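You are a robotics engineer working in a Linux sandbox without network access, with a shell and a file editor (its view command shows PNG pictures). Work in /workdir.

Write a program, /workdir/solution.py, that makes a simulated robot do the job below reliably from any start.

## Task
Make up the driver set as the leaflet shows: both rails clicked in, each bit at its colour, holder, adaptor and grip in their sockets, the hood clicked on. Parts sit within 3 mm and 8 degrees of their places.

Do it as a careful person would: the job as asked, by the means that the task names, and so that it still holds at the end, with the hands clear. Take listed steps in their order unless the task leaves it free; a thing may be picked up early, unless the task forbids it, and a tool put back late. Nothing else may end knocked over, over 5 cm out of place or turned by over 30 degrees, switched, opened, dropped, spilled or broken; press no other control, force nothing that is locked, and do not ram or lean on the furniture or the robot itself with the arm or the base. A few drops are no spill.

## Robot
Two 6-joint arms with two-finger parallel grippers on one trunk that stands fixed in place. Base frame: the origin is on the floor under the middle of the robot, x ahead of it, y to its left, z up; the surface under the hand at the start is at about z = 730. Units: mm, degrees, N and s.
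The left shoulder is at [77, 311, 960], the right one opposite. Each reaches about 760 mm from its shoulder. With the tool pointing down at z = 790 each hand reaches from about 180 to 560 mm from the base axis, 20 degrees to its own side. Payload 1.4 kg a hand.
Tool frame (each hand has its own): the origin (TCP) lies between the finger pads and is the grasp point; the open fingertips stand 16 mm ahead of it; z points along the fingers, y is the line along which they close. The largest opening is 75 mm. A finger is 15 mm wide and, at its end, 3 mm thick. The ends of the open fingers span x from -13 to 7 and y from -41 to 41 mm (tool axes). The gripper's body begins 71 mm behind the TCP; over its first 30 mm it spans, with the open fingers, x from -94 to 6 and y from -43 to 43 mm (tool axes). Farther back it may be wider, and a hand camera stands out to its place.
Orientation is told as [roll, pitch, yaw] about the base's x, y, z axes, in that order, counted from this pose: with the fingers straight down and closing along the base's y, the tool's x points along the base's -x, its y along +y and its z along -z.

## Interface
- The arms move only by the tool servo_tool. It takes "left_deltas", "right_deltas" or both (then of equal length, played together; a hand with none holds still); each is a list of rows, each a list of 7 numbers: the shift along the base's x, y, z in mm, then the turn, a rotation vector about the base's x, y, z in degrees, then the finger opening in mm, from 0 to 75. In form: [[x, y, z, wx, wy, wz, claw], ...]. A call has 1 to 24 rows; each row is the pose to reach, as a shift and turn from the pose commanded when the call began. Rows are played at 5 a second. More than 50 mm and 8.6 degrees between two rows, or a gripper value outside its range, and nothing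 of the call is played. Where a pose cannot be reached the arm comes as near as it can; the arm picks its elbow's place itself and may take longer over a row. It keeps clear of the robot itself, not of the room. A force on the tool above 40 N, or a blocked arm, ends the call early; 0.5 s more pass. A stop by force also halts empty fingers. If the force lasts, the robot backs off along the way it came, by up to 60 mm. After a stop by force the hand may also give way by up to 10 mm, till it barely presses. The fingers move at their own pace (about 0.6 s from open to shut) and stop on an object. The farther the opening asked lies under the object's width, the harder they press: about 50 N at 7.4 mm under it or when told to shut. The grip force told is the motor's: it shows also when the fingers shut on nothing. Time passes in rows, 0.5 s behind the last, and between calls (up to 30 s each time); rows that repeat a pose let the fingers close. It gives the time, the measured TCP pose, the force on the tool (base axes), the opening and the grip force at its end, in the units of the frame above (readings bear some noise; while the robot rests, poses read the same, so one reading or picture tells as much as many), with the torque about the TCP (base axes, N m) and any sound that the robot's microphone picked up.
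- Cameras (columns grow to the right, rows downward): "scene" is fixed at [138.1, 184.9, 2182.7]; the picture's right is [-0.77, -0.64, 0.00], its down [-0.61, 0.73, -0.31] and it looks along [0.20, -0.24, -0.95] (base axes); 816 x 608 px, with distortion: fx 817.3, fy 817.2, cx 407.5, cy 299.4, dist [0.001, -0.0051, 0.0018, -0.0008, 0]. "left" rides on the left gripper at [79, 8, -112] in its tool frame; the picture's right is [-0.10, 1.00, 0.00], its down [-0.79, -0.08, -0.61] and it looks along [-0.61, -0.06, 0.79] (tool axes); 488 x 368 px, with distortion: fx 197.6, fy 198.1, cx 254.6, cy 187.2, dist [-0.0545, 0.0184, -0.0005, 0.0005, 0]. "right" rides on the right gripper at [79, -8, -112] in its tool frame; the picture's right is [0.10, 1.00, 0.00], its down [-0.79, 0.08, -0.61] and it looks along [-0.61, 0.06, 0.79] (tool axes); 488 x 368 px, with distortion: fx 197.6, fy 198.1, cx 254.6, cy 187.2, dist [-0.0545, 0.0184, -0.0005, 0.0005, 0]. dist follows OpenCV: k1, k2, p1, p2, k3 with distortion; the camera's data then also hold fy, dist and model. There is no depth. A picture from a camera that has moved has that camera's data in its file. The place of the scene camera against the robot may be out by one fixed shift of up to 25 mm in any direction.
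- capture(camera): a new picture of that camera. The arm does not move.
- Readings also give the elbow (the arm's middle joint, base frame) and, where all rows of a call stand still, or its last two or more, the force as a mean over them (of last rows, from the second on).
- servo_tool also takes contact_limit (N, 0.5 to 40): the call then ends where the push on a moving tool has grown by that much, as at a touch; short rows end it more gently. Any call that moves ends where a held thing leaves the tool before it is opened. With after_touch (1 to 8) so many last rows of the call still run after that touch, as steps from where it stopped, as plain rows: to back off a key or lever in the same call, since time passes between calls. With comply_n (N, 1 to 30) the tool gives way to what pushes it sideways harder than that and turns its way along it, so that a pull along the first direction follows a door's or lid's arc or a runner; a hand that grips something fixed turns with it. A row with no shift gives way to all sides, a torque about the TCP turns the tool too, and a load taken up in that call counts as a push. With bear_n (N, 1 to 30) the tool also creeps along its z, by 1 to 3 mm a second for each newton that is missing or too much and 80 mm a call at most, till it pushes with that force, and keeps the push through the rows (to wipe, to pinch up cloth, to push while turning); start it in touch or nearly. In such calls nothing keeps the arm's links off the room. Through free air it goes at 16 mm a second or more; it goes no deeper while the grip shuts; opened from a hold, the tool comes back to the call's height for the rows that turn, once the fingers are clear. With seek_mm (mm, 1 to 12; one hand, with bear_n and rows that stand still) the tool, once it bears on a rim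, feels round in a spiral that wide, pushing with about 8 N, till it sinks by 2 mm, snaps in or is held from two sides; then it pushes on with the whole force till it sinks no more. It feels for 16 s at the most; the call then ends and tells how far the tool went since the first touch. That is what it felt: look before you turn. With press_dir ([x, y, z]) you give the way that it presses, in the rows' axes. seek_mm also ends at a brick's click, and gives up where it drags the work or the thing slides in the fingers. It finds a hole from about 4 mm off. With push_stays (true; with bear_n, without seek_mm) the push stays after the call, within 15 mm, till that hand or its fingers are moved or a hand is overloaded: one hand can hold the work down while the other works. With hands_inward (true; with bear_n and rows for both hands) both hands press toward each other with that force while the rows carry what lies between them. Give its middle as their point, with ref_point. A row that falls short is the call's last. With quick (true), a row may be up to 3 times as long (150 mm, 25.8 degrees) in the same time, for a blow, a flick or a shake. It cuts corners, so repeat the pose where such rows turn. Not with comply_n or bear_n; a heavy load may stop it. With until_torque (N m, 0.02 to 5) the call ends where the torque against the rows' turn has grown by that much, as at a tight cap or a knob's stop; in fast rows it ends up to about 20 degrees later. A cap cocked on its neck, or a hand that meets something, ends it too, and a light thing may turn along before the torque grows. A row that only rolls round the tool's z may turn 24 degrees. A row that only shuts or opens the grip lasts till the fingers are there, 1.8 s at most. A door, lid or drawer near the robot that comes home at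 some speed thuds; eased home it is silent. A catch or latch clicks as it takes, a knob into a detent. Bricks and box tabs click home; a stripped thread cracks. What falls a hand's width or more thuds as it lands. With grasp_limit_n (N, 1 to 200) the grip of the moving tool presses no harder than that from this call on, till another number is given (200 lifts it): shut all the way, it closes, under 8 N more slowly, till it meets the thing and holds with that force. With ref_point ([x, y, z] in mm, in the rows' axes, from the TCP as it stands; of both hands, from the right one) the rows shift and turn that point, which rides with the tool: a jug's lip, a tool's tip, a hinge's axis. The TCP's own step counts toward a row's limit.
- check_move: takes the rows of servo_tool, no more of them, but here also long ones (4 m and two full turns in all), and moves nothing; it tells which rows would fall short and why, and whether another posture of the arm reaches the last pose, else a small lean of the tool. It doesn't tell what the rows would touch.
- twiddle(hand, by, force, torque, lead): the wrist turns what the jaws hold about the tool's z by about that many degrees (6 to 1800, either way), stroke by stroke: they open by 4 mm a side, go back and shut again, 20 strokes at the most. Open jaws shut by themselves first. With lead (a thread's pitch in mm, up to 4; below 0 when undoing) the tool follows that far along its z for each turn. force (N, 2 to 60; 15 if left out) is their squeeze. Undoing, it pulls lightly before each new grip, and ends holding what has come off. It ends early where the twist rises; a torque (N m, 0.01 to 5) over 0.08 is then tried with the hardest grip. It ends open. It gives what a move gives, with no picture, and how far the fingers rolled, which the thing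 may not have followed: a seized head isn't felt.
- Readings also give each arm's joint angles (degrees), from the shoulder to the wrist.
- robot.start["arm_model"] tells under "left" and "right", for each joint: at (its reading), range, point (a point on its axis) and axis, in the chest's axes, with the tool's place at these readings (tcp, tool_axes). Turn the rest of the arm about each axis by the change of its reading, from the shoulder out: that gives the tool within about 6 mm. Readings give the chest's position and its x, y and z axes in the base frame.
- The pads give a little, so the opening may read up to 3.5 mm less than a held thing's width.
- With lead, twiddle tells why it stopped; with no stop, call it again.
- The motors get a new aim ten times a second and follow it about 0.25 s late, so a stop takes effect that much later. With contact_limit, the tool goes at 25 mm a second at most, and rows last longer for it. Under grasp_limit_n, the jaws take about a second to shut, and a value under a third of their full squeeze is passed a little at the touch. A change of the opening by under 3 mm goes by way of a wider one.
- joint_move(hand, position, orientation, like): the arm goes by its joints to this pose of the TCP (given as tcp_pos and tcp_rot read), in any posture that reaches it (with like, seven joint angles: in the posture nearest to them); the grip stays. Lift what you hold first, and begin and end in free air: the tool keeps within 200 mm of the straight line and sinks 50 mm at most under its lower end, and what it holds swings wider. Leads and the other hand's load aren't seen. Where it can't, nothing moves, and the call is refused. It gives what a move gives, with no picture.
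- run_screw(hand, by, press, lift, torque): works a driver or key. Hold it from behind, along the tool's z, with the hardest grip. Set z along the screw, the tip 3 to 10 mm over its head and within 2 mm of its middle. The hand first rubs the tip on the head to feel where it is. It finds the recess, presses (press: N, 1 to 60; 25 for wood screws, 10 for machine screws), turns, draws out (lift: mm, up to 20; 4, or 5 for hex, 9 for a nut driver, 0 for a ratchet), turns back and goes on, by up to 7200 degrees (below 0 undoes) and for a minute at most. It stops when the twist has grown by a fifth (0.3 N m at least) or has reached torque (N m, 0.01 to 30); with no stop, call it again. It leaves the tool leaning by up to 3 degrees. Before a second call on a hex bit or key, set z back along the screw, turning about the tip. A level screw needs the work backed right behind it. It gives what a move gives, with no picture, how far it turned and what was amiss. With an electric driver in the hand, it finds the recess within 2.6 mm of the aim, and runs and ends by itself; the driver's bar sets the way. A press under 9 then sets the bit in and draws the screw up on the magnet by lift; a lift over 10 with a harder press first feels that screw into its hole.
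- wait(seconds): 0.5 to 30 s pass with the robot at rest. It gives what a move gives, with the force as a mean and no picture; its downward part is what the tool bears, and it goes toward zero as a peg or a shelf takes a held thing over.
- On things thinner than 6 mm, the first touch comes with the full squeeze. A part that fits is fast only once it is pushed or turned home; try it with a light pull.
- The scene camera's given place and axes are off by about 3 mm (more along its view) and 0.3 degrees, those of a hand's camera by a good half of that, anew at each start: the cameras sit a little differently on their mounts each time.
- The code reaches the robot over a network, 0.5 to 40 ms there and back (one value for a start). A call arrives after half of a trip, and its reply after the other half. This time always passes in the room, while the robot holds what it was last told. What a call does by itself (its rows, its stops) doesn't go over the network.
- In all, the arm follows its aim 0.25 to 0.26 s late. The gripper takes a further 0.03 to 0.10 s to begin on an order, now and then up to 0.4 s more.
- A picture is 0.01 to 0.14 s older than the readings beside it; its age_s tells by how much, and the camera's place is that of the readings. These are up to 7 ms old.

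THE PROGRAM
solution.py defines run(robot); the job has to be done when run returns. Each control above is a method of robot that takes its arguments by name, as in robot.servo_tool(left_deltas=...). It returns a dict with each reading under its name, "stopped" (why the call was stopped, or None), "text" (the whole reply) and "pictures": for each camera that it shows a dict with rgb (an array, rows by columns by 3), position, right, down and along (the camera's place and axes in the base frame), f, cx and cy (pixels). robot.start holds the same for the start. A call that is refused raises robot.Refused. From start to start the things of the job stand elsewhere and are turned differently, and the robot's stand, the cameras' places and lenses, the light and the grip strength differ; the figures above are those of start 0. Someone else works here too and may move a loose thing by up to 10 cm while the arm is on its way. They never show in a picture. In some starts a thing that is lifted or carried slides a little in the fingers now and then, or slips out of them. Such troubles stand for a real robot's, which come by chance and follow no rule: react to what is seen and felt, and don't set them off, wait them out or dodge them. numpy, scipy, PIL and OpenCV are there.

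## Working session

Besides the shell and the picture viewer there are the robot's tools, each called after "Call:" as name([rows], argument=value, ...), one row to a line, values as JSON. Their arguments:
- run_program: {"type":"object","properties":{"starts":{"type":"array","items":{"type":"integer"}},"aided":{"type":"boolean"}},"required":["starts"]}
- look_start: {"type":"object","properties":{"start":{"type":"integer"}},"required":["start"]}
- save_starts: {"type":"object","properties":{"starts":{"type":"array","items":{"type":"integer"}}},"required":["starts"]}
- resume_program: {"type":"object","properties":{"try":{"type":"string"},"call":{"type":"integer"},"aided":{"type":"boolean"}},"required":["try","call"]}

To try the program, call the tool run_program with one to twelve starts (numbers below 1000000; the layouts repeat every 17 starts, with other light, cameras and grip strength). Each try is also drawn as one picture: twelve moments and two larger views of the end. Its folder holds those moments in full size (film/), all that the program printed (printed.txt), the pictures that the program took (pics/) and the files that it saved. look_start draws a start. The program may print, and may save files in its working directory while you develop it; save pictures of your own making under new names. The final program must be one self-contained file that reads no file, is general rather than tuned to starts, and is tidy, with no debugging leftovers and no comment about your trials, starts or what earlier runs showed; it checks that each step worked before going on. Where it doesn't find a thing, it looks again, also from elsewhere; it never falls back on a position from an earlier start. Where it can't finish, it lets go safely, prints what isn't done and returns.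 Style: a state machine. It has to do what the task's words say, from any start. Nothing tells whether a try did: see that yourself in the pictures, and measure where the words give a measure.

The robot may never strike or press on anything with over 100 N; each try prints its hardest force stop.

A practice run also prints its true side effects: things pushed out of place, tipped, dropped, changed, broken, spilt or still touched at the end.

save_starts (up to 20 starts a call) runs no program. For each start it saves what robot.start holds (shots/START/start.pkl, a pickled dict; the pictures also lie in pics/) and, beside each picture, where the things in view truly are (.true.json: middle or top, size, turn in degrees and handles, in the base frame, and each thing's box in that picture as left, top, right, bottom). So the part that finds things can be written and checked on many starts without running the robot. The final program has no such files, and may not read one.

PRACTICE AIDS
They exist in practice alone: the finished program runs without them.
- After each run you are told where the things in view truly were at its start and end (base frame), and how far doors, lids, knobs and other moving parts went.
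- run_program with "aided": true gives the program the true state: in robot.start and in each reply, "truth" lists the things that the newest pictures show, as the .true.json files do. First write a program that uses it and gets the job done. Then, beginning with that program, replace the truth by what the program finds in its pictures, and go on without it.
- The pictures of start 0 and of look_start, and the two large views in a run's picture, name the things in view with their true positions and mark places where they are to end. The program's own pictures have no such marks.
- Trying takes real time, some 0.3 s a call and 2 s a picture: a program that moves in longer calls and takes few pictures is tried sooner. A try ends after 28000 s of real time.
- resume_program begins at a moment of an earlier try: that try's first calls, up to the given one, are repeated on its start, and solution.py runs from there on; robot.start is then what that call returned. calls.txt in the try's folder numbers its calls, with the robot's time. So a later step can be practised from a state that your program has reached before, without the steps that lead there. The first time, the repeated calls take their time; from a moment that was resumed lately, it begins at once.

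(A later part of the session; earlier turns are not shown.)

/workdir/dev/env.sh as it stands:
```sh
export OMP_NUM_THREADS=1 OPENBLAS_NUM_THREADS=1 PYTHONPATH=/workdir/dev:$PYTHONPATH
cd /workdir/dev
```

```bash
. /workdir/dev/env.sh; cat show.sh; ./show.sh 038_start137 325 470 | cut -c1-200 | head -220
```

```text
#!/bin/bash
# show.sh RUN from to : compact log
awk -v a=$2 -v b=$3 '$1>=a && $1<=b' /workdir/runs/$1/out.txt | grep -v -E 'CHOOSE|look . +m (0.[6-9].|1.00) n [0-9]* a 0 +$' | sed -E 's/  +/ /g; s/([ [-])0\.([0-9])/\1.\2/g; s/ a 0//; s/TRUE-EST/TE/' | cut -c1-140
330 trimmed [.08 -.00 .10 -.04 .05 -.11]
331 look r m .90 n 764 held .16 TE [-1.8 1.7 -.51] tilt 0/0
331 align [-.26 .52 .22 -.21 .22 -.79] .63
332 trimmed [-.00 -.08 -.02 -.10 .05 -.11]
333 dip -> [.08 .16 11.7 .33 .25 .91]
333 SLIP_IN purple bit right
335 look r m .90 n 811 held .23 TE [-1.9 2.1 -.30] tilt 0/0
335 push 5 2 .00 -> [.63 .51 12.6 .44 .03 .89] [-.50 -2.2 8.7] 
335 BACK_OFF purple bit right
337 LINE_UP purple bit right
338 look r m .92 n 745 held .16 TE [-2.1 1.49 -.66] tilt 0/0
338 align [-.66 -2.0 .05 -.42 -.22 -.95] 2.14
340 trimmed [-.09 .16 .19 .10 -.01 -.15]
341 look r m .92 n 803 held .20 TE [-2.4 1.7 -.10] tilt 1/0
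341 align [.01 .50 .57 .41 .01 -1.25] .56
349 trimmed [.09 -.28 .13 -.00 .03 -.11]
350 dip -> [.11 .69 11.7 -.06 .22 .91]
350 SLIP_IN purple bit right
352 look r m .92 n 855 held .22 TE [-2.6 2.3 -.03] tilt 1/1
352 push 5 2 .00 -> [1.8 .56 11.3 .67 -.33 .79] [-.60 -1.10 6.9] 
354 look r m .92 n 873 held .21 TE [-1.7 1.9 -.17] tilt 1/1
354 push 6 3 .00 -> [2.0 -1.23 .49 -.48 -.48 .96] [-4.6 -2.1 3.4] 
354 LET_GO purple bit right
358 check purple bit [2.3 -.06 -.64 .51] 36.10 .79
358 APPROACH pink bit right
358 pick right l39 t0 True [35.8]
360 GRASP pink bit right
362 align [4.2 -1.14 .28 .31 -.32 -.00] 3.09
363 trimmed [.51 .04 -.23 .17 .16 .12]
364 align [.50 .01 -.14 .72 .63 .79] .45
364 trimmed [.35 .01 -.09 .18 .16 .12]
365 shut 10.60 [22.8 .00 37.0]
367 look r m .92 n 420 held .26 TE [-2.3 1.34 -.79] tilt 3/1
367 lifted 10.60
367 CARRY pink bit right
367 way 1.11 seat l39 t0 [118.4]
369 look r m .93 n 737 held .19 TE [-1.35 2.2 .68] tilt 1/0
370 LINE_UP pink bit right
371 look r m .94 n 848 held .22 TE [-1.10 2.2 .22] tilt 1/1
371 align [2.0 -.33 .84 .22 -.62 .39] 1.67
375 trimmed [.08 -.06 .09 .16 .12 -.19]
376 look r m .95 n 848 held .21 TE [-1.14 2.0 -.11] tilt 2/1
376 align [.48 -.53 .49 .63 .58 -1.7] .72
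383 trimmed [-.02 .13 .22 .19 .14 -.16]
384 dip -> [-.35 -.12 11.2 -.85 -.14 1.35]
384 SLIP_IN pink bit right
386 look r m .95 n 809 held .27 TE [-1.8 2.0 .04] tilt 2/1
386 push 5 2 .00 -> [.42 -.66 11.3 .43 -.27 1.09] [-.60 -1.6 8.1] 
386 BACK_OFF pink bit right
388 LINE_UP pink bit right
389 look r m .96 n 809 held .24 TE [-1.38 2.6 .08] tilt 1/1
389 align [.93 .65 3.7 -.43 .10 -1.10] 1.30
397 trimmed [.16 .13 .16 -.14 .04 -.07]
398 look r m .95 n 865 held .21 TE [-1.13 2.6 -.16] tilt 1/1
398 align [.21 .51 .46 -.53 .11 -.55] .49
401 trimmed [.05 .20 -.00 -.21 .08 -.16]
402 dip -> [-.42 1.35 11.6 .80 .09 1.43]
402 SLIP_IN pink bit right
404 look r m .96 n 833 held .24 TE [-1.7 1.9 .16] tilt 1/1
404 push 5 2 .00 -> [-.17 1.48 12.2 .66 -.10 1.42] [-3.8 -1.7 7.3] 
406 look r m .95 n 833 held .26 TE [-.96 2.7 .21] tilt 1/1
406 push 6 3 .00 -> [.06 1.7 12.2 .65 -.19 1.45] [-4.6 -1.8 8.9] 
408 look r m .95 n 801 held .31 TE [-1.6 2.5 .22] tilt 1/0
408 push 2 3 8 -> [.63 2.8 12.2 .19 -.20 9.4] [-5.1 -1.00 6.3] 
410 look r m .92 n 816 held .36 TE [-1.8 1.8 .11] tilt 1/1
410 push 2 3 8 -> [.65 3.8 12.3 .54 -.27 17.8] [-4.4 -.10 5.5] 
412 look r m .92 n 820 held .32 TE [-2.2 2.0 .13] tilt 1/1
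412 push 2 3 8 -> [.70 4.6 12.3 .56 .08 26.0] [-4.5 .70 5.0] 
414 look r m .88 n 856 held .33 TE [-2.2 1.45 .01] tilt 1/1
414 push 2 3 8 -> [.48 5.0 12.4 .66 .08 33.7] [-5.3 -.30 5.5] 
416 look r m .82 n 858 held .24 TE [-3.1 .71 .07] tilt 1/1
416 push 2 3 8 -> [.22 5.6 12.4 .46 .48 41.8] [-1.6 -.80 5.5] 
418 look r m .79 n 933 held .20 TE [-2.8 1.18 -.09] tilt 1/0
418 push 2 3 8 -> [-.21 5.7 12.5 -.01 .10 49.9] [-5.9 -2.1 4.5] 
420 look r m .83 n 969 held .20 TE [-3.3 .50 -.07] tilt 1/0
420 push 2 3 8 -> [-.61 6.4 12.5 .13 -.04 57.8] [-4.7 -1.6 4.9] 
422 look r m .82 n 933 held .20 TE [-3.5 .99 -.26] tilt 1/0
422 push 2 3 -8 -> [-.49 5.7 12.8 .07 .03 50.1] [5.7 .50 3.6] 
424 look r m .84 n 857 held .22 TE [-2.3 1.07 -.05] tilt 1/1
424 push 2 3 -8 -> [-.29 5.8 12.5 .32 -.05 42.0] [5.5 .90 2.9] 
426 look r m .86 n 861 held .31 TE [-2.7 1.6 -.06] tilt 1/1
426 push 2 3 -8 -> [.04 5.4 12.5 .57 -.02 33.8] [5.5 -.10 2.4] 
428 look r m .92 n 820 held .34 TE [-2.5 1.8 .08] tilt 1/0
428 push 2 3 -8 -> [.17 5.1 12.4 .13 -.16 25.6] [5.3 -1.00 2.5] 
430 look r m .92 n 838 held .37 TE [-1.5 2.0 .17] tilt 1/0
430 push 2 3 -8 -> [.39 4.9 12.3 -.03 -.07 17.5] [4.5 -1.00 2.7] 
432 look r m .93 n 822 held .28 TE [-1.39 2.1 .17] tilt 1/0
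432 push 2 3 -8 -> [.47 4.7 12.3 -.05 -.29 9.4] [3.8 .40 2.4] 
434 look r m .94 n 851 held .30 TE [-1.33 2.7 .13] tilt 1/1
434 push 2 3 -8 -> [.32 4.3 12.3 .22 -.34 1.33] [3.0 .90 1.30] 
434 BACK_OFF pink bit right
436 LINE_UP pink bit right
437 look r m .95 n 843 held .20 TE [-1.37 2.7 .66] tilt 1/0
437 align [2.6 -1.40 1.21 -.10 -.07 -1.24] 2.55
440 trimmed [.05 -.07 .26 .09 -.01 .06]
441 look r m .93 n 863 held .19 TE [-2.0 2.5 -.16] tilt 0/0
441 align [-.03 1.6 1.37 .43 -.09 .43] 1.66
443 trimmed [.04 .01 .20 .00 -.04 .02]
444 look r m .93 n 853 held .25 TE [-1.5 2.1 .32] tilt 0/0
444 align [.59 -.03 .85 -.01 -.23 .23] .32
445 trimmed [.02 .16 .24 .00 -.05 .03]
446 dip -> [-.41 -.18 11.0 -.10 .56 -.25]
446 SLIP_IN pink bit right
448 look r m .94 n 838 held .20 TE [-2.0 2.0 .23] tilt 1/1
448 push 5 2 .00 -> [.34 .41 12.2 .47 .05 -.15] [-.30 -1.30 9.9] 
450 look r m .91 n 849 held .19 TE [-1.31 2.9 .24] tilt 1/1
450 push 6 3 .00 -> [.65 .55 12.2 .55 -.10 -.23] [-.90 -2.3 13.5] 
452 look r m .91 n 829 held .33 TE [-1.9 2.5 .24] tilt 1/0
452 push 2 3 8 -> [1.6 1.8 12.2 .04 -.33 8.0] [-5.1 -1.6 7.2] 
454 look r m .91 n 828 held .31 TE [-2.2 1.6 .14] tilt 1/1
454 push 2 3 8 -> [2.1 2.6 12.3 .27 -.28 16.0] [-5.6 .00 5.5] 
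456 look r m .90 n 803 held .42 TE [-2.3 2.0 .09] tilt 1/1
456 push 2 3 8 -> [2.3 3.4 12.4 .52 -.25 24.3] [-4.9 -1.30 5.0] 
458 look r m .88 n 857 held .36 TE [-3.0 1.26 -.05] tilt 1/1
458 push 2 3 8 -> [2.9 3.9 12.5 .43 .17 32.4] [-2.3 -.60 5.0] 
460 look r m .82 n 862 held .31 TE [-3.3 .60 .05] tilt 1/1
460 push 2 3 8 -> [2.8 4.6 12.5 .38 -.15 40.5] [-5.8 -.30 4.9] 
462 look r m .78 n 935 held .20 TE [-3.2 1.20 -.11] tilt 1/1
462 push 2 3 8 -> [2.7 5.1 12.6 .54 -.08 48.3] [-6.5 -1.40 5.7] 
464 look r m .82 n 965 held .17 TE [-3.3 .43 -.08] tilt 1/0
464 push 2 3 8 -> [2.4 5.6 12.6 .08 -.24 56.1] [-6.1 -1.30 4.7] 
466 look r m .83 n 932 held .22 TE [-3.6 .87 -.27] tilt 1/0
466 push 2 3 -8 -> [2.3 5.0 12.8 .06 -.27 48.3] [6.5 .80 3.0] 
468 look r m .84 n 845 held .31 TE [-3.2 1.11 -.04] tilt 1/1
468 push 2 3 -8 -> [2.0 4.9 12.6 .33 -.73 40.3] [4.0 .90 1.8] 
470 look r m .89 n 864 held .33 TE [-2.3 1.8 -.06] tilt 1/1
470 push 2 3 -8 -> [1.6 4.4 12.6 .67 -.35 32.3] [5.7 .50 1.10] 
```

```bash
. /workdir/dev/env.sh; ./show.sh 038_start137 471 800 | grep -v -E "trimmed|push 2 3|look r m .[789]. n [0-9]+ held" | cut -c1-150 | head -150; cat ../src/50_arm.py | sed -n 1,251p
```

```text
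478 BACK_OFF pink bit right
480 CARRY pink bit right
480 way 1.33 seat l40 t0 [120.0]
484 LINE_UP pink bit right
485 align [1.9 -.61 2.0 .17 -.48 .22] 1.41
489 align [.46 .89 .84 .64 .11 -.05] .82
492 dip -> [-.46 .55 11.6 -.47 -.02 .88]
492 SLIP_IN pink bit right
494 push 5 2 .00 -> [.25 .65 12.3 .53 -.29 .92] [-.20 -1.8 8.2] 
496 push 6 3 .00 -> [.41 .80 12.3 .55 -.36 .89] [-4.1 -2.0 9.3] 
524 BACK_OFF pink bit right
526 LINE_UP pink bit right
527 align [-.81 -2.9 2.1 -.06 .15 -.10] 3.68
535 align [.07 -1.47 -1.11 .56 .57 -1.18] 1.49
537 align [-.41 .38 -.63 .95 .53 -.71] .58
541 dip -> [.21 -.06 11.7 -1.05 -.03 .63]
541 SLIP_IN pink bit right
543 push 5 2 .00 -> [.64 -.59 12.2 .65 -.12 .10] [.70 -2.0 9.7] 
545 push 6 3 .00 -> [.86 -.34 12.2 .76 -.22 .04] [-.90 -3.4 11.2] 
573 BACK_OFF pink bit right
575 LINE_UP pink bit right
576 align [4.5 -3.2 1.8 -.06 -.04 .13] 5.02
581 align [-.33 -.65 -.42 .55 .77 1.37] .68
583 dip -> [-.39 -.09 10.9 -.78 .06 -2.1]
583 SLIP_IN pink bit right
585 push 5 2 .00 -> [-.29 -1.9 1.9 -.25 .34 -2.2] [.50 .70 2.6] 
587 push 2.40 3 .00 -> [-.11 -1.43 .21 .41 .16 -2.3] [.50 -1.8 10.0] 
587 LET_GO pink bit right
591 check pink bit [2.7 -.15 .36 .03] 29.10 .85
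591 APPROACH white bit right
591 pick left l40 t0 True [106.1]
594 GRASP white bit left
596 align [1.9 .41 1.8 .25 -.18 -.24] 1.85
598 shut 10.60 [22.5 .00 36.1]
600 look l m .97 n 252 held .61 TE [.38 -.32 .12] tilt 1/0
600 lifted 10.60
600 CARRY white bit left
600 way 3.69 seat l40 t0 [18.0]
602 look l m .88 n 641 held .70 TE [-1.06 1.07 -1.7] tilt 1/1
603 LINE_UP white bit left
604 look l m .94 n 617 held .50 TE [-.39 -.19 .47] tilt 1/1
604 align [3.2 -2.3 1.8 -.47 -.42 .09] 3.34
611 look l m .95 n 653 held .47 TE [.41 .54 .20] tilt 0/0
611 align [.53 .73 -.48 .05 .08 .03] .88
620 dip -> [-.35 -.06 10.4 -.26 -.02 1.7]
620 SLIP_IN white bit left
622 look l m .95 n 613 held .42 TE [-.50 .31 .18] tilt 0/0
622 push 5 2 .00 -> [.01 -.40 3.4 -.22 .11 1.7] [.30 -.60 1.8] 
624 look l m .93 n 608 held .41 TE [-.43 .50 .65] tilt 1/0
624 push 3.92 3 .00 -> [.19 -.34 -.09 .00 -.14 1.7] [.60 -.60 5.2] 
624 LET_GO white bit left
628 check white bit [1.41 -.02 -.06 -.06] 30.20 .80
628 APPROACH holder left
628 pick right l19 t0 True [46.2]
632 GRASP holder right
634 align [-.16 -.17 1.04 .39 .19 .09] .75
635 shut 10.60 [13.7 .00 43.3]
637 lifted 10.60
637 CARRY holder right
637 way .00 seat l19 t0 [62.9]
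641 LINE_UP holder right
642 align [-.21 -.79 -.24 -.27 .03 .12] .74
644 dip -> [-.86 .38 11.8 -.21 .49 .51]
644 SLIP_IN holder right
646 push 5 2 .00 -> [-.25 .13 12.2 .05 .00 .50] [1.30 .90 6.7] 
646 BACK_OFF holder right
648 LINE_UP holder right
649 align [2.3 3.1 3.3 .29 -.44 -.53] 2.49
658 align [-.45 1.02 -.07 -.30 .25 1.25] 1.14
663 align [-.41 .08 -.03 -.58 .28 1.7] .49
672 dip -> [-.83 .36 11.6 .28 .30 -1.16]
672 SLIP_IN holder right
674 push 5 2 .00 -> [-.22 .14 12.3 -.13 -.10 -1.07] [-1.9 -2.3 8.2] 
676 push 6 3 .00 -> [-.16 .24 12.3 -.13 -.10 -.96] [-.70 -.40 9.9] 
704 BACK_OFF holder right
706 LINE_UP holder right
707 align [5.0 -2.2 2.2 .37 -.41 2.0] 5.06
712 align [.02 -.07 -.04 1.32 .65 -.27] .37
713 dip -> [-.85 -.66 10.8 -1.7 -.09 .24]
713 SLIP_IN holder right
715 push 5 2 .00 -> [-1.7 -1.8 -.67 -1.30 .29 .37] [.40 -.20 3.2] 
715 LET_GO holder right
719 check holder [2.8 .08 .23 -.13] 28.10 .97
719 APPROACH adaptor right
719 pick right l29 t0 True [79.8]
721 GRASP adaptor right
723 align [2.7 .56 3.2 .21 -.96 .20] 2.96
730 align [-.61 1.17 -.26 .23 -.20 .62] .95
735 shut .00 [15.5 -.00 33.3]
735 SETBACK the jaws are empty
735 RECOVER adaptor right
737 INSPECT adaptor right
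739 check red bit [2.3 -.07 .10 .21] 22.40 .72
739 check orange bit [2.8 -.58 -.18 2.2] 22.80 .98
739 check yellow bit [2.9 -.27 .28 .44] 22.30 .98
739 check green bit [2.7 -.35 .39 -1.47] 24.40 .95
739 check blue bit [2.5 .30 -.17 -1.12] 28.60 .86
739 check purple bit [2.4 .10 -.43 .32] 33.40 .74
739 check pink bit [2.8 .08 -.42 .57] 44.40 .83
739 check holder [.96 -.61 -.05 -1.5] 31.15 .36
739 check adaptor [.14 .47 .47 .51] 28.20 .21
741 check orange bit [2.7 -.31 .12 .66] 19.30 .85
741 check yellow bit [2.8 -.23 .30 .63] 24.50 .88
741 check green bit [2.4 -.31 .19 -.07] 21.80 .84
741 check blue bit [2.1 .18 .47 -1.12] 22.30 .83
741 check purple bit [2.3 -.07 -.10 -.38] 24.00 .82
741 check pink bit [2.6 -.47 .14 1.10] 25.70 .96
741 check white bit [2.7 -.26 .45 .48] 25.60 .96
741 check holder [1.7 -.01 -.48 -1.6] 25.75 .50
741 check adaptor [.31 -.22 .11 -.48] 23.60 .28
743 check red bit [2.1 -.05 -.42 .46] 21.50 .86
743 check orange bit [2.6 .25 .17 .35] 21.00 .84
743 check yellow bit [2.8 -.15 -.06 .43] 24.00 .96
743 check green bit [2.2 -.21 .06 .30] 14.10 .78
743 check blue bit [2.1 -.29 .28 .08] 25.10 .84
743 check purple bit [2.5 -.13 -.21 -.09] 24.80 .88
743 check pink bit [2.7 -.15 .12 .12] 22.40 .90
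743 check white bit [2.4 -.54 .32 1.24] 23.40 .85
743 check holder [1.49 -.28 -.17 -1.5] 26.05 .43
743 check adaptor [-.10 -.27 .50 1.33] 23.70 .12
743 FIND adaptor right
743 SURVEY adaptor right
745 found adaptor [-123.2 -109.5 -3.5] [-1.00 -.00 -.00] 1.44 .50 False False
745 ends adaptor .20 .54 .33 29.30 37.60
745 APPROACH adaptor right
745 pick right l-33 t0 False [80.7]
747 ends adaptor .39 .38 .19 30.90 29.90
747 GRASP adaptor right
749 align [3.3 -.75 2.8 .03 -.93 -1.30] 3.09
752 align [-1.41 .49 -.37 -1.36 -.24 -1.03] 1.14
755 shut 11.60 [20.9 .00 30.7]
757 ends adaptor .39 .22 .22 39.40 37.20
757 lifted 11.60
757 CARRY adaptor right
757 way 8.41 [-68.0 60.0 .00] l55 t0 [73.2]
760 ends adaptor .46 .07 .00 34.20 29.20
760 SET_DOWN adaptor right
762 look r m .68 n 342 held .11 TE [-2.6 1.13 .36] tilt 1/1
762 align [3.7 .23 2.4 .30 -.74 -.31] 1.13
766 LET_GO adaptor right
771 found adaptor [-68.4 61.5 22.5] [.00 .00 1.00] 1.44 .86 False False
771 APPROACH adaptor right
771 pick right l29 t0 True [100.6]
773 GRASP adaptor right
775 align [2.3 1.5 2.5 .43 -.36 -.02] 2.60
779 align [.11 .22 .07 -1.5 -.97 .30] .49
780 shut 11.30 [18.0 -.00 32.5]
782 ends adaptor .43 .23 .27 43.00 47.90
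782 lifted 11.30
782 CARRY adaptor right


# ---------------------------------------------------------------------------------------------
# One arm. "tool" is the pose that the motors tell, "true" the pose that the pictures have shown.
# ---------------------------------------------------------------------------------------------

LAG = np.array([0.27, 1.42, 0.72, 0.68, 0.72, 0.68])        # how far friction holds each joint back
DROOP = np.array([0.0, 0.2, 0.05, 0.0, 0.0, 0.0])           # where in that band gravity leaves it
TRAIL = np.array([0.0, 0.0, 0.0, 0.5, 0.5, 0.5])            # by how many rows the wrist is later than the arm
STICTION = np.array([0.5, 0.6, 0.35, 0.2, 0.1, 0.1])        # what a tap needs beyond the lag to move a joint
TAP_GAIN = np.array([2.0, 1.5, 2.0, 2.5, 3.3, 3.3])         # and beyond that for each degree of the step
JERK = np.array([0.11, 0.15, 0.2, 0.08, 0.05, 0.05])        # how uncertain that step is
SPRING = np.array([70.0, 70.0, 70.0, 10.0, 10.0, 10.0])     # the joints' stiffness, N m per radian
WIDE_OPEN, FULL_SQUEEZE, SLIPPING_SQUEEZE, LIGHT_SQUEEZE = 75.0, 200, 1, 2
Pace = collections.namedtuple("Pace", "most gather shed")   # a row's length, and how fast that grows and shrinks
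CROSSING, RISING, SINKING, CREEPING = Pace(1, 0.4, 0.16), Pace(0.6, 0.045, 0.3), Pace(0.6, 0.2, 0.035), Pace(0.07, 0, 0)


class Setback(Exception):
    """A step did not go as planned."""


class Sag:
    """Learns from pictures how far the hand truly is from its readings, posture by posture."""

    STEADY = np.array([0.8, 1.0, 1.2, 2.0, 1.8, 1.8]) ** 2
    CHANGING = np.array([0.25, 0.5, 0.6, 0.9, 0.7, 0.5]) ** 2
    SLACK = np.array([0.15, 0.1, 0.1, 0.2, 0.1, 0.1]) ** 2
    SHIFT = np.diag([12.0, 12.0, 4.0, 0.0, 0.0, 0.0]) ** 2
    FRAME = np.diag([3.0, 3.0, 3.0, 0.3, 0.3, 0.3]) ** 2
    SPAN = np.array([45.0, 35.0, 45.0, 45.0, 40.0, 70.0])

    def __init__(self, chain):
        self.chain = chain
        self.travel = 0.0
        self.looks = []
        self.shift = np.zeros(3)            # the part of the error that no posture changes

    def site(self, angles, travel):
        return angles[None], self.chain.rates(angles)[None], np.array([travel])

    def likeness(self, these, those):
        (qa, ja, ta), (qb, jb, tb) = these, those
        near = np.exp(-0.5 * np.sum(((qa[:, None] - qb) / self.SPAN) ** 2, axis=2))[..., None]
        recent = np.exp(-np.abs(ta[:, None] - tb) / 4.0)[..., None]
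        joints = self.STEADY + near * self.CHANGING + recent * self.SLACK
        blocks = np.einsum("aij,abj,bkj->aibk", ja, joints, jb)
        blocks += (0.5 + 0.5 * near[:, None]) * self.FRAME[None, :, None, :] + self.SHIFT[None, :, None, :]
        return blocks.reshape(6 * len(qa), 6 * len(qb))

    def learn(self, angles, error, spread):
        if len(self.looks) >= 45:
            older = self.sites[0][:-3] / self.SPAN
            gaps = np.linalg.norm(older[:, None] - older, axis=2) + 99 * np.tri(len(older))
            del self.looks[gaps.min(1).argmin()]
        self.looks.append((self.site(angles, self.travel), error, spread))
        sites, errors, spreads = zip(*self.looks)
        self.sites = [np.concatenate(column) for column in zip(*sites)]
        self.inverse = np.linalg.inv(self.likeness(self.sites, self.sites) + block_diag(*spreads))
        self.weights = self.inverse @ np.concatenate(errors)
        self.shift = ((self.SHIFT + 0.75 * self.FRAME) @ self.weights.reshape(-1, 6).sum(0))[:3]

    def expect(self, angles, travel=0.0):
        """The likely error at these angles, reached after that much more travel, and its covariance."""
        here = self.site(angles, self.travel + travel)
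        own = self.likeness(here, here)
        if not self.looks:
            return np.zeros(6), own
        shared = self.likeness(here, self.sites)
        return shared @ self.weights, own - shared @ self.inverse @ shared.T


class Arm:
    def __init__(self, robot, side):
        self.robot, self.side = robot, side
        self.chain = Chain(robot.start, side)
        self.sag = Sag(self.chain)
        self.angles, self.heard = self.chain.zero, ""
        self.take(robot.start)
        self.command, self.claw = self.angles, min(self.opening, WIDE_OPEN)
        self.bias, self.stickier = np.zeros(6), np.zeros((3, 6))
        self.mount = inverse(self.tool) @ camera_pose(robot.start["pictures"][side])
        self.calibrated, self.adrift, self.parked, self.load = False, False, False, None

    def take(self, reply):
        rot = Rotation.from_euler("xyz", reply[self.side + "_tcp_rot"], degrees=True).as_matrix()
        self.note(pose(reply[self.side + "_tcp_pos"], rot @ TOOL_DOWN),
                  np.array(reply[self.side + "_joint angles"])[JOINTS])
        self.opening = reply[self.side + "_opening"]
        self.heard += str(reply.get("heard", ""))
        self.force = np.array(reply[self.side + "_contact_force"])  #D

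    def note(self, tool, rough):
        """Sharpens the rounded joint angles with the tool's pose."""
        rates = self.chain.rates(rough)
        angles = rough + np.linalg.solve(rates.T @ rates + np.eye(6),
                                         rates.T @ step_between(self.chain.forward(rough), tool))
        self.sag.travel += np.abs(angles - self.angles).max()
        self.angles, self.tool = angles, self.chain.forward(angles)
        self.true = nudged(self.tool, self.sag.expect(angles)[0])

    def solve(self, frames):
        """Rough joint angles for true poses, and the room that they leave."""
        return self.chain.solve(shifted(frames, -self.sag.shift))

    def angles_for(self, frame):
        """The joint readings at which the hand truly has this pose. At the end of the wrist's range it turns away."""
        angles = self.solve(frame)[0]
        for _ in range(4):
            error = self.sag.expect(angles, np.abs(angles - self.angles).max())[0]
            free, bound = self.chain.forward(np.array([angles, angles.clip(self.chain.low + 1, self.chain.high - 1)]))
            frame = nudged(frame, step_between(free, bound) * (0, 0, 0, 1, 1, 1))
            angles = self.chain.solve(nudged(frame, -error))[0]
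        return angles

    def send(self, commands, claws=None, **options):
        """Plays joint commands, with more rows put between any two that lie too far apart."""
        claws = np.broadcast_to(self.claw if claws is None else claws, len(commands)).clip(0, WIDE_OPEN)
        rows = [(self.command, self.claw)]
        for command, claw in zip(np.clip(commands, self.chain.low + 0.3, self.chain.high - 0.3), claws):
            step = step_between(*self.chain.forward(np.array([rows[-1][0], command])))
            count = int(max(length(step[:3]) / 46, length(step[3:]) / 8.0)) + 1
            rows += [(between, float(claw)) for between in np.linspace(rows[-1][0], command, count + 1)[1:]]
        for first in range(1, len(rows), 24):
            some, aim = rows[first:first + 24], self.chain.forward(self.command)
            deltas = [step_between(aim, self.chain.forward(command)).tolist() + [claw] for command, claw in some]
            reply = self.robot.servo_tool(**{self.side + "_deltas": deltas}, **options)
            self.take(reply)
            self.command, self.claw = some[-1]
            if reply["stopped"]:
                self.command, self.bias, self.adrift = self.angles, np.zeros(6), True
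                raise Setback(reply["stopped"])

    def rows_along(self, path, pace):
        """Commands for a path of joint angles: paced, and set ahead of each joint by its friction."""
        path = np.array([self.angles] + list(path))
        frames = self.chain.forward(path)
        steps = np.array([step_between(a, b) for a, b in zip(frames, frames[1:])])
        cost = np.hypot(np.linalg.norm(steps[:, :3], axis=1) / 42, np.linalg.norm(steps[:, 3:], axis=1) / 7.5)
        along, marks = np.r_[0, np.cumsum(cost + 1e-6)], [0]
        while marks[-1] < along[-1]:
            count = np.arange(np.count_nonzero(marks) + 1)
            marks = np.cumsum(np.minimum(pace.most, 0.07 + np.minimum(pace.gather * count, pace.shed * count[::-1])))
        marks = marks * along[-1] / marks[-1]
        wanted = np.array([np.interp(marks, along, column) for column in path.T]).T
        lead, rows = np.clip(self.command - self.bias - self.angles + DROOP, -LAG, LAG), []
        for before, angles, after in zip(np.vstack([path[0], wanted]), wanted, np.vstack([wanted[1:], wanted[-1]])):
            lead = np.clip(lead + 8 * (angles - before), -LAG, LAG)
            rows.append(angles + lead - DROOP + TRAIL * (after - angles))
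        return rows

    def line(self, start, goal):
        """Joint angles along the straight line between two postures."""
        first, last = self.chain.forward(np.array([start, goal]))
        step = step_between(first, last)
        shares = np.linspace(0, 1, int(length(step[:3]) / 10 + length(step[3:]) / 3) + 2)
        return list(self.chain.solve([nudged(first, step * share) for share in shares])[0][1:])

    def move(self, frames, pace, claw=None):
        """Takes the hand along straight lines through these true poses."""
        path = [self.angles]
        for frame in frames:
            path += self.line(path[-1], self.angles_for(frame))
        rows = self.rows_along(path[1:], pace)
        self.bias, self.parked = np.zeros(6), False
        self.send(rows + [rows[-1], 0.3 * rows[-1] + 0.7 * (path[-1] - DROOP)], claw)
        if length(step_between(self.tool, self.chain.forward(path[-1]))[:3]) > 18:
            self.adrift = True
            raise Setback("the hand fell short")

    def tap(self, step):
        """Turns joints by small steps: a short jolt frees each, and for a longer step a pull follows it."""
        way, size, start = np.sign(step).astype(int), np.abs(step), self.angles
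        lag = LAG + self.stickier[way, range(6)]
        rest = np.where(way, start + step - DROOP, self.command)
        jolt = np.where(way, start - DROOP + way * (lag + STICTION + TAP_GAIN * np.minimum(size, 0.35)), rest)
        pull = rest + way * lag * (size > 0.45)
        self.send([jolt] + [pull, pull] * int(size.max() > 0.45) + [rest])
        short = np.clip(size - way * (self.angles - start), -0.3, 0.3)
        self.stickier[way, range(6)] = np.clip(lag - LAG + short, -0.6, 0.9)

    def trim(self, point, wish, weights, near):
        """Makes a small step (shift of a point on the tool, turn) by those joints that can make it most exactly.
        Tells how much of it is left."""
        rates, start = weights @ self.chain.rates(self.angles, point - self.sag.shift), self.angles
        for _ in range(8):
            left, best = weights @ wish - rates @ (self.angles - start), (np.inf, None)
            for chosen in itertools.product((0.0, 1.0), repeat=6):
                some = rates * chosen
                step = np.linalg.solve(some.T @ some + 0.02 * np.eye(6), some.T @ left)
                cost = np.sum((some @ step - left) ** 2) + np.sum((some * JERK) ** 2)
                best = min(best, (cost, step * (np.abs(step) > 0.03)), key=lambda pair: pair[0])
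            if left @ left - best[0] < near ** 2:
                break
            self.tap(best[1])
        log("  trimmed", weights @ wish - rates @ (self.angles - start))  #D
        return length(weights @ wish - rates @ (self.angles - start))

    def swing(self, point):
        """How a point of the tool moves for a degree of the shoulder alone."""
        return self.chain.rates(self.angles, point - self.sag.shift)[:3, 1]

    def dip(self, point, depth):
        """Lowers a point by the shoulder alone, so that it keeps to its arc however the joints stick."""
        rows = self.rows_along([self.angles - np.eye(6)[1] * depth / self.swing(point)[2]], CREEPING)
        self.send(rows + rows[-1:] * 2)

    def press(self, point, step, force, claw=None):
        """Moves a point of the tool by a step (shift, turn about it) while it pushes down with this force."""
        goal = nudged(pose(point), np.asarray(step, float)) @ pose(-point) @ self.true
        target = self.angles + self.solve(goal)[0] - self.solve(self.true)[0]
        rates = np.degrees(self.chain.rates(self.angles, point - self.sag.shift)[2]) / 1000
        bias = np.degrees(-force * rates / SPRING)
        rows = self.rows_along(self.line(self.angles, target), CREEPING)
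        rows += [rows[-1]] * 2
        shares = np.minimum(np.arange(1, len(rows) + 1) / (len(rows) - 1), 1)[:, None]
        rows, self.bias = rows + self.bias + shares * (bias - self.bias), bias
        self.send(rows, None if claw is None else np.interp(range(len(rows)), (0, len(rows) - 2), (self.claw, claw)))

    def relax(self):
        self.bias = np.zeros(6)
        self.send([self.angles])

    def set_claw(self, claw, squeeze=FULL_SQUEEZE):
        self.send([self.command], claw, grasp_limit_n=squeeze)

    def reset_aim(self, frame):
        """Goes to a pose in free air by a call that makes the commanded pose known again."""
        command = np.clip(self.angles_for(frame), self.chain.low + 2, self.chain.high - 2) - DROOP
        aim = self.chain.forward(command)
        rot = Rotation.from_matrix(aim[:3, :3] @ TOOL_DOWN).as_euler("xyz", degrees=True)
        self.take(self.robot.joint_move(hand=self.side, position=aim[:3, 3].tolist(), orientation=rot.tolist(),
                                        like=np.insert(command, 2, 0).tolist()))
        self.command, self.bias, self.adrift = command, np.zeros(6), False

    def picture(self):
        """A view from the hand's camera, at the pose that is expected and with the play that this has."""
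        reply = self.robot.capture(camera=self.side)
        picture = reply["pictures"][self.side]
        self.heard += str(reply.get("heard", ""))
        view = View(picture, self.true, self.mount)
        view.play = np.linalg.inv(2 * self.sag.expect(self.angles)[1] + np.diag([0.5, 0.5, 0.5, 0.2, 0.2, 0.2]) ** 2)
        return view

    def learn(self, view):
        """Takes in what the picture itself, without the expectation, tells of the hand's pose."""
        weight = np.linalg.inv(view.spread)
        spread = np.linalg.inv(weight - view.play + stiffness([30, 30, 30, 10, 10, 10]))
        error = step_between(self.tool, self.true) + spread @ weight @ step_between(self.true, view.frame)
        self.sag.learn(self.angles, error, spread + np.diag([0.05, 0.05, 0.05, 0.02, 0.02, 0.02]) ** 2)
        self.true = view.frame
```

```bash
cd /workdir; cat src/60_bench.py; cat src/80_hands.py
```

```text
# ---------------------------------------------------------------------------------------------
# The bench: what is known of the things on the table, kept up to date by looking.
# ---------------------------------------------------------------------------------------------

BOARD_TOP = 740.0
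CASE_PLAY = np.array([0.15, 0.15, 0.01, 0.01, 0.01, 0.06])      # how far each may have moved since the last look
SEAT_PLAY = np.array([0.3, 0.3, 0.1, 0.1, 0.1, 0.3])
ASKEW_PLAY = np.array([1.0, 1.0, 1.0, 2.0, 2.0, 2.0])


def held_play(arm, down, across, swing):
    """Weights for the pose of a held part, which can slide between the pads and swing about them."""
    fall = -upward(arm.true) @ arm.true[:3, :3]
    lever = np.radians(np.cross(EY, arm.load.anchor[:3, 3] - 8 * EZ))
    ways = np.array([np.r_[fall, 0, 0, 0] * down, np.r_[np.cross(EY, fall), 0, 0, 0] * across,
                     np.r_[lever, EY] * swing])
    return np.linalg.inv(ways.T @ ways + np.diag([0.05, 0.25, 0.05, 0.25, 0.05, 0.25]) ** 2)


class Bench:
    def __init__(self):
        self.parts = set_of_parts()
        self.board, self.case = Body(board_shape(), None), Body(case_shape(), None, CASE_PLAY)
        self.leaflet = Body(leaflet_shape(), None, used=False)
        self.view = self.ground = self.sought = None

    def locate(self, view):
        """Finds the board, with the case on it, and the leaflet behind it in a view from afar."""
        outline = Body(Shape(self.board.shape.pieces + self.case.shape.pieces[:9]), pose((500, -50, BOARD_TOP)))
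        places = lattice(range(380, 620, 6), range(-260, 200, 6), [BOARD_TOP])
        sweep(view, [outline], outline, level_poses(places, range(-4, 5, 2)), 3.0)
        outline.play = np.array([5, 5, 5, 0.1, 0.1, 1])
        search(view, [outline], outline)
        outline.play = np.array([15, 15, 15, 0.3, 0.3, 1])
        fit([view], [outline], (4.0, 2.0, 1.5))
        log("board", outline.frame[:3, 3], outline.match)  #D
        if outline.match < 0.3:
            return False
        level = level_poses([(*outline.frame[:2, 3], BOARD_TOP)], [azimuth(outline.frame[:, 0])])[0]
        view.frame = level @ inverse(outline.frame) @ view.frame
        self.board.frame = self.case.frame = level

        both = [Body(outline.shape, level, used=False), Body(self.leaflet.shape, level @ pose((230, 0, -BOARD_THICK)))]
        places = lattice(range(190, 300, 4), range(-150, 150, 4), [-BOARD_THICK])
        sweep(view, both, both[1], level @ level_poses(places, range(-10, 11, 2)), 2.0)
        both[1].play = np.array([5, 5, 0.1, 0.1, 3, 2])
        fit([view], both, (4.0, 2.0, 1.5))
        self.leaflet.frame = both[1].frame
        self.ground = Relief(self.board, [self.board, self.case, self.leaflet])
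        log("leaflet", step_between(level, self.leaflet.frame), both[1].match)  #D
        return True

    @property
    def top(self):
        return self.board.frame[2, 3]

    def on_board(self, x, y, z=0.0):
        return carry(self.board.frame, (x, y, z))

    def lying(self):
        """The parts whose places are known and that no hand holds."""
        return [part for part in self.parts if part.found and not part.on_hand]

    def relief(self, without=None):
        """All that a hand could run into. A part that went missing may still be where it was."""
        parts = [part for part in self.parts if part.frame is not None and not part.on_hand and part is not without]
        return Relief(self.board, [self.board, self.case, self.leaflet] + parts)

    def seat_of(self, part):
        """Where a part's foot belongs. A bit's seat goes with its rail."""
        seat = self.case.frame @ part.seat
        if part.rail is not None and part.rail.seated:
            seat = part.rail.frame @ inverse(self.nearest_seat(part.rail, part.rail.frame)) @ seat
        return seat

    def nearest_seat(self, part, frame):
        """The part's seat, turned so that it is most like this pose."""
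        seats = self.seat_of(part) @ part.seats()
        return seats[(seats[:, :3, 0] @ frame[:3, 0]).argmax()]

    def refute(self, part, width):
        """What was taken for this part has another width. If just one loose part is that wide, it is that one."""
        part.refuted.append(part.centre)
        part.found, part.rivals = False, []
        fitting = [other for other in self.parts if abs(other.width - width) <= 0.5 and not other.seated]
        if len(fitting) == 1:
            other = fitting[0]
            other.frame, other.found, other.keyed, other.lead = part.frame, True, part.keyed, part.lead
            other.rivals, part.frame, part.lost_at = [(part.frame, False, 0)], None, None

    def bodies(self, arm):
        """The bodies that this hand's camera can meet, each with its play, and the poses that some are tied to."""
        ties = {}
        for part in self.lying():
            part.used = not part.seated or isinstance(part, Block)
            if not part.seated:
                part.play = ASKEW_PLAY if part.askew else part.resting_play(part.frame, 1.0, 2.0)
            elif part.used:
                part.play, ties[part] = SEAT_PLAY, self.nearest_seat(part, part.frame)
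            else:
                part.play, part.frame = None, self.seat_of(part)
        held = [] if arm.load is None else [arm.load]
        for part in held:
            part.used, part.play, ties[part] = True, held_play(arm, 0.15, 0.08, 0.1), part.anchor
        opening = max([arm.opening] + [part.breadth(part.frame) for part in held])
        fingers = Body(finger_shape(opening), np.eye(4), on_hand=True, used=False)
        return [self.board, self.case, self.leaflet, fingers] + self.lying() + held, ties

    def calibrate(self, arm):
        """Finds out from the fingers, open and half shut, how the camera sits on the hand."""
        frame, play = np.eye(4), np.array([1.8, 1.5, 1.8, 0.2, 0.2, 0.2])
        for claw in (20, WIDE_OPEN):
            arm.set_claw(claw)
            view, fingers = arm.picture(), Body(finger_shape(arm.opening), frame, play, on_hand=True)
            view.play = None
            fit([view], [fingers, self.board.backdrop(), self.case.backdrop(), self.leaflet], (4.0, 2.0, 1.5))
            frame, play = fingers.frame, np.linalg.inv(fingers.spread)
        arm.mount, arm.calibrated = inverse(frame) @ arm.mount, True
        log("calib", arm.side, step_between(np.eye(4), frame), fingers.match)  #D

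    def look(self, arm, survey=True):
        """Takes a picture and learns from it where the hand is and, in a survey, what has changed."""
        view = self.view = arm.picture()
        bodies, ties = self.bodies(arm)
        placed = self.place(view, bodies, ties, (8.0,) * survey + (4.0, 2.0, 1.5))
        shot(arm, view, bodies, placed)  #D
        if placed:
            arm.learn(view)
        elif self.sought in self.lying() and not self.sought.seated:
            self.sought.play = self.sought.resting_play(self.sought.frame, 3.0, 3.0)
            fit([view.fixed()], [body.backdrop() for body in bodies if body is not self.sought] + [self.sought])
        if survey and arm.load is not None and arm.load.lead is not None:
            self.read_ends(view, bodies, arm.load)
        if arm.load is not None and (survey or (isinstance(arm.load, Peg) and not arm.bias.any())):
            self.follow_slide(view, bodies, arm, 0.1 if survey else 0.2)
        if survey and placed:
            self.take_stock(view, arm)
            for part in self.lying():
                if isinstance(part, Rail) and not part.seated:
                    self.read_faces(view, self.bodies(arm)[0], part)
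                elif part is self.sought and part.lead is not None and part.frame[2, 2] < 0.9:
                    self.read_ends(view, self.bodies(arm)[0], part)
        return placed

    def place(self, view, bodies, ties, reaches):
        """Fits the view, searching ever more widely, till the board and the case are seen where they should be."""
        before, play = {item: item.frame for item in [view] + bodies}, view.play
        unsure = np.trace(np.linalg.inv(play)[:3, :3]) > 12
        for attempt, wider in enumerate((1, 1, 2, 2, 3)):
            if attempt or unsure:
                view.play = play / wider ** 2
                search(view, bodies, view, (6.0, 4.0, 2.5, 1.5) if attempt else (4.0, 2.5, 1.5), attempt)
            view.play = play
            fit([view], bodies, reaches, {**before, **ties})
            seen = self.board.seen + self.case.seen
            view.match = (self.board.seen * self.board.match + self.case.seen * self.case.match) / max(seen, 1e-6)
            view.attempt, view.seen = attempt, seen  #D
            if view.match > 0.46 and seen > 8:
                return True
            for item, frame in before.items():
                item.frame = frame
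        return False

    @staticmethod
    def follow_slide(view, bodies, arm, margin):
        """Finds a held part anew if it has slid between the pads. Of each round of ways in which it can have slid
        the best one counts, if it fits better than the pose before by the margin."""
        part, up = arm.load, upward(arm.true) @ arm.true[:3, :3]
        others = [body.backdrop() for body in bodies if body is not part]
        for slides in part.slides:
            better = []
            for spreads, handicap in slides:
                trial = Body(part.shape, part.anchor, held_play(arm, *spreads), on_hand=True)
                if spreads[0] < 3:
                    fit([view.fixed()], others + [trial], (4.0,), {trial: part.anchor})
                elif part.match < 0.7:
                    search(view, others + [trial], trial, (2.5, 1.5))
                fit([view.fixed()], others + [trial], (2.5, 1.5), {trial: part.anchor})
                rise = up @ (carry(trial.frame, part.middle) - carry(part.anchor, part.middle))
                if (rise < (2.5 if isinstance(part, Peg) else 6 + 4 * (trial.match > 0.6))
                        and carry(trial.frame, part.shape.cloud)[:, 2].min() < TIP - 2
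                        and trial.match > max(part.match + margin + handicap, 0.45)
                        and trial.seen * trial.match > part.seen * part.match + 1.5):
                    better.append((trial.match - handicap, trial))
            if better:
                trial = max(better, key=lambda pair: pair[0])[1]
                log("slid", part.name, step_between(part.anchor, trial.frame), part.match, trial.match, part.seen, trial.seen)  #D
                part.frame = part.anchor = trial.frame
                part.seen, part.match = trial.seen, trial.match
            if part.match > 0.75:
                break

    def take_stock(self, view, arm):
        """Looks for the parts that are missing, and anew for those that do not fit where they were."""
        near = [part for part in self.lying() if not part.seated and part.seen > 12
                and length(part.centre - view.camera[:3, 3]) < SIGHT - 30]
        doubted = [part for part in near if part.match < 0.3
                   or (isinstance(part, Block) and part.seen > 60 and (part.match < 0.6 or part is self.sought))]
        missing = doubted + [part for part in self.parts if not part.found]
        for part in doubted:
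            log("doubt", part.name, part.seen, part.match)  #D
            part.found = False
        if not missing:
            return
        finder = Finder(view.fixed(), self.bodies(arm)[0], self.ground)
        for part, trial in finder.assign(missing, self.sought):
            moved = np.inf if part.frame is None else length(carry(trial.frame, part.middle) - part.centre)
            if part in doubted and moved > 10 and trial.match < part.match + 0.1:
                continue
            stayed = moved < 5 and trial.frame[2, 2] * part.frame[2, 2] > 0.9
            if stayed and isinstance(part, Peg):
                trial.frame = pose(trial.frame[:3, 3], part.frame[:3, :3])
            elif isinstance(part, Peg) and (moved > 5 or trial.frame[:3, 2] @ part.frame[:3, 2] < 0.9):
                part.lead = 0.0 if trial.frame[2, 2] < 0.9 else None
            if isinstance(part, Block):
                trial.frame = part.like_before(trial.frame)
            if moved > 30 and isinstance(part, Rail):
                part.clues = []
            part.keyed = trial.in_hole or (stayed and part.keyed)
            part.frame, part.askew, part.rivals, part.found = trial.frame, trial.askew, trial.rivals, True
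            part.match = trial.match
            log("found", part.name, carry(inverse(self.board.frame), part.centre), part.frame[2, :3], trial.colour, trial.match, trial.askew, part.keyed)  #D
        for part in doubted:
            if not part.found and (part.match > 0.3 or finder.likeness(finder.evidence(part), part.frame[None]) > 1.1):
                part.found = all(length(other.centre - part.centre) > 30 for other in self.lying()
                                 if other.name == part.name)

    @staticmethod
    def read_ends(view, bodies, peg):
        """Turns a peg that has fallen over end for end once it has fitted the pictures better that way round."""
        trials = [Body(peg.shape, frame, np.array([1, 1, 1, 1, 1, 1.0]), peg.on_hand)
                  for frame in (peg.frame, peg.frame @ peg.reverse)]
        for trial in trials:
            fit([view.fixed()], [body.backdrop() for body in bodies if body is not peg] + [trial], (2.5, 1.5))
        if min(trial.seen for trial in trials) > 12:
            peg.lead += trials[0].match - trials[1].match
        log("ends", peg.name, peg.lead, trials[0].match, trials[1].match, trials[0].seen, trials[1].seen)  #D
        if peg.lead < 0:
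            peg.lead, peg.frame, peg.match, peg.rivals = -peg.lead, peg.frame @ peg.reverse, trials[1].match, []
            peg.anchor = peg.frame

    @staticmethod
    def read_faces(view, bodies, rail):
        """Notes which of the rail's faces that are in plain sight have holes, and which have none."""
        others = [body for body in bodies if body is not rail]
        for frame in rail.doubles(rail.frame) if rail.match > 0.5 else []:
            rows = carry(inverse(view.camera) @ frame, rail.ROW + lattice(range(-8, 9, 2), (-2, 0, 2), [0])[:, None])
            pixels, row = view.pixels(rows), rows[len(rows) // 2]
            facing = -unit(row.mean(0)) @ view.camera[:3, :3].T @ frame[:3, 2]
            if facing > 0.4 and length(row.mean(0)) < SIGHT + 50 and view.inside(pixels).all() and (
                    view.cast(others, view.pixels(row))[1] > row[:, 2] - 3).all():
                steps = np.diff(np.log(view.read(pixels).mean(2) + 10)) * (1, -1, 1, -1, 1, -1)
                contrast = np.abs(np.median(steps, axis=1)).max()
                rail.clues.append((frame[:3, 2], 3 if contrast > 0.35 else -1))
                if rail.votes([frame])[0] < 4: log("face", frame[:3, 2], facing, contrast)  #D
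        rail.turn_right()

    def check_seats(self, arm, parts):
        """What the last view tells of each of these parts' seats that it shows: how plainly the part's colours and
        edges are there, and by what step it is off."""
        view, bodies, told = self.view.fixed(), self.bodies(arm)[0], {}
        gain = colour_gain(view, bodies)
        for part in parts:
            others = [body.backdrop() for body in bodies if body is not part]
            seat = self.seat_of(part)
            trial = Body(part.shape, seat, np.array([1, 1, 3, 2, 2, 2]))
            fit([view], others + [trial], (4.0, 2.0, 1.5))
            if trial.seen > 12:
                off = carry(trial.frame, part.middle) - carry(seat, part.middle)
                told[part] = np.r_[presence(view, others, trial, gain) + trial.match, off]
                log("check", part.name, told[part], trial.seen, trial.match)  #D
        return told


# ---------------------------------------------------------------------------------------------
# Moves over the bench. One hand works at a time; the other waits at its own side.
# ---------------------------------------------------------------------------------------------

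LEVEL = 80.0                                # over the board: higher than any part stands
FLOOR_PUSH = 4.0                            # keeps a fingertip on the floor
RUN_IN = 18.0                               # the last stretch to a grasp, which runs between the pads


class Hands:
    def __init__(self, robot, bench):
        self.bench = bench
        self.arms = [Arm(robot, "left"), Arm(robot, "right")]

    def lack(self, arm, tools):
        """How much higher the hand would have to be at each pose to pass over everything with its load."""
        points = hand_at(tools, [WIDE_OPEN if arm.load is None else arm.opening])
        if arm.load is not None:
            points = np.concatenate([points, carry_each(tools @ arm.load.frame, arm.load.shape.cloud)], axis=1)
        ground = self.bench.ground
        floor = np.maximum(ground.grades[(3, *ground.cells(points))], self.bench.top + LEVEL)
        return (floor - points[..., 2]).max(1).clip(0)

    def way_out(self, arm, tool):
        """The poses by which a hand leaves this one for free air, if it isn't there yet."""
        if self.lack(arm, tool[None])[0] < 8:
            return [tool]
        clear = shifted(tool, RUN_IN * (upward(tool) if arm.load is None else EZ))
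        return [clear, shifted(clear, EZ * self.lack(arm, clear[None])[0])]

    def rise(self, arm):
        way = self.way_out(arm, arm.true)
        if len(way) > 1:
            arm.move(way, RISING)

    def descend(self, arm, tool):
        clear, over = (self.way_out(arm, tool) * 2)[:2]
        arm.move([shifted(clear, EZ * max(over[2, 3] - clear[2, 3] - 14, 0)), clear, tool], SINKING)

    def travel(self, arm, tool, claw=None):
        """Takes a hand through free air to above this pose."""
        for other in self.arms:
            if other is not arm:
                self.park(other)
        self.cross(arm, self.way_out(arm, tool)[-1], claw)

    def cross(self, arm, goal, claw):
        self.rise(arm)
        first, last = arm.solve(np.array([arm.true, goal]))[0]
        between = np.linspace(first, last, int(np.abs(last - first).max() / 10) + 3)
        frames = shifted(arm.chain.forward(between), arm.sag.shift)
        lack = self.lack(arm, frames)
        lack = np.maximum(lack[1:-1], 0.6 * np.maximum(lack[2:], lack[:-2]))
        arm.move(list(shifted(frames[1:-1], np.outer(lack, EZ))) + [goal], CROSSING, claw)

    def park(self, arm):
        if not arm.parked:
            heading = np.copysign(30, arm.chain.shoulder[1])
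            place = arm.chain.shoulder * (1, 1, 0) + turn(EZ * heading) @ (270, 0, self.bench.top + 210)
            self.cross(arm, pose(place, tool_axes(heading, 0)), None if arm.load else WIDE_OPEN)
            arm.parked = True

    def look_at(self, point, height=105.0, roll=0.0, aside=0.0):
        """Looks at a point from as steep as can be, or that much aside, with the hand that does so best.
        Tells which it was."""
        options = []
        for arm, lean, beyond in itertools.product(self.arms, (12, 22, 32, 42), (25, -15, -60, -110)):
            heading = azimuth(point - arm.chain.shoulder)
            axes = tool_axes(heading, lean, roll)
            offset = turn(EZ * heading) @ EX * beyond + axes[:, 0] * (aside, aside, 0)
            tool = pose(point + axes[:, 2] * height / axes[2, 2] + offset, axes)
            cost = lean - 0.4 * beyond + 6 * arm.parked + length(point - arm.chain.shoulder) / 15
            options.append((cost + 20 * max(25 - arm.solve(self.way_out(arm, tool)[-1])[1], 0), arm, tool))
        _, arm, tool = min(options, key=lambda option: option[0])
        self.travel(arm, tool, WIDE_OPEN)
        if not arm.calibrated:
            self.bench.calibrate(arm)
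        return arm if self.bench.look(arm) else None

    @staticmethod
    def feel_floor(arm, place):
        """Lowers the hand till a fingertip bears on the floor, and slides it along there to this place."""
        for _ in range(5):
            height = arm.true[2, 3]
            arm.press(arm.true[:3, 3], (0, 0, min(place[2] - height - 1, -2.5), 0, 0, 0), FLOOR_PUSH)
            log("  floor", arm.true[2, 3] - height, arm.true[2, 3] - place[2], arm.force)  #D
            if arm.true[2, 3] > height - 1.5:
                break
        slide = (place - arm.true[:3, 3])[:2]
        if length(slide) > 2:
            arm.press(arm.true[:3, 3], np.r_[slide, 0, 0, 0, 0], FLOOR_PUSH)

    def align(self, arm, goal, point, weights, near, looks):
        """Looks and trims till a point of the tool is where the goal has it. Tells how far off it may still be."""
        for _ in range(looks):
            self.bench.look(arm, survey=False)
            tip, wish = carry(arm.true, point), step_between(arm.true, goal())
            wish[:3] = carry(goal(), point) - tip
            log("  align", wish, length(weights @ wish))  #D
            left = arm.trim(tip, wish, weights, near)
            if length(weights @ wish) < 5 * near:
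                break
        return left
```

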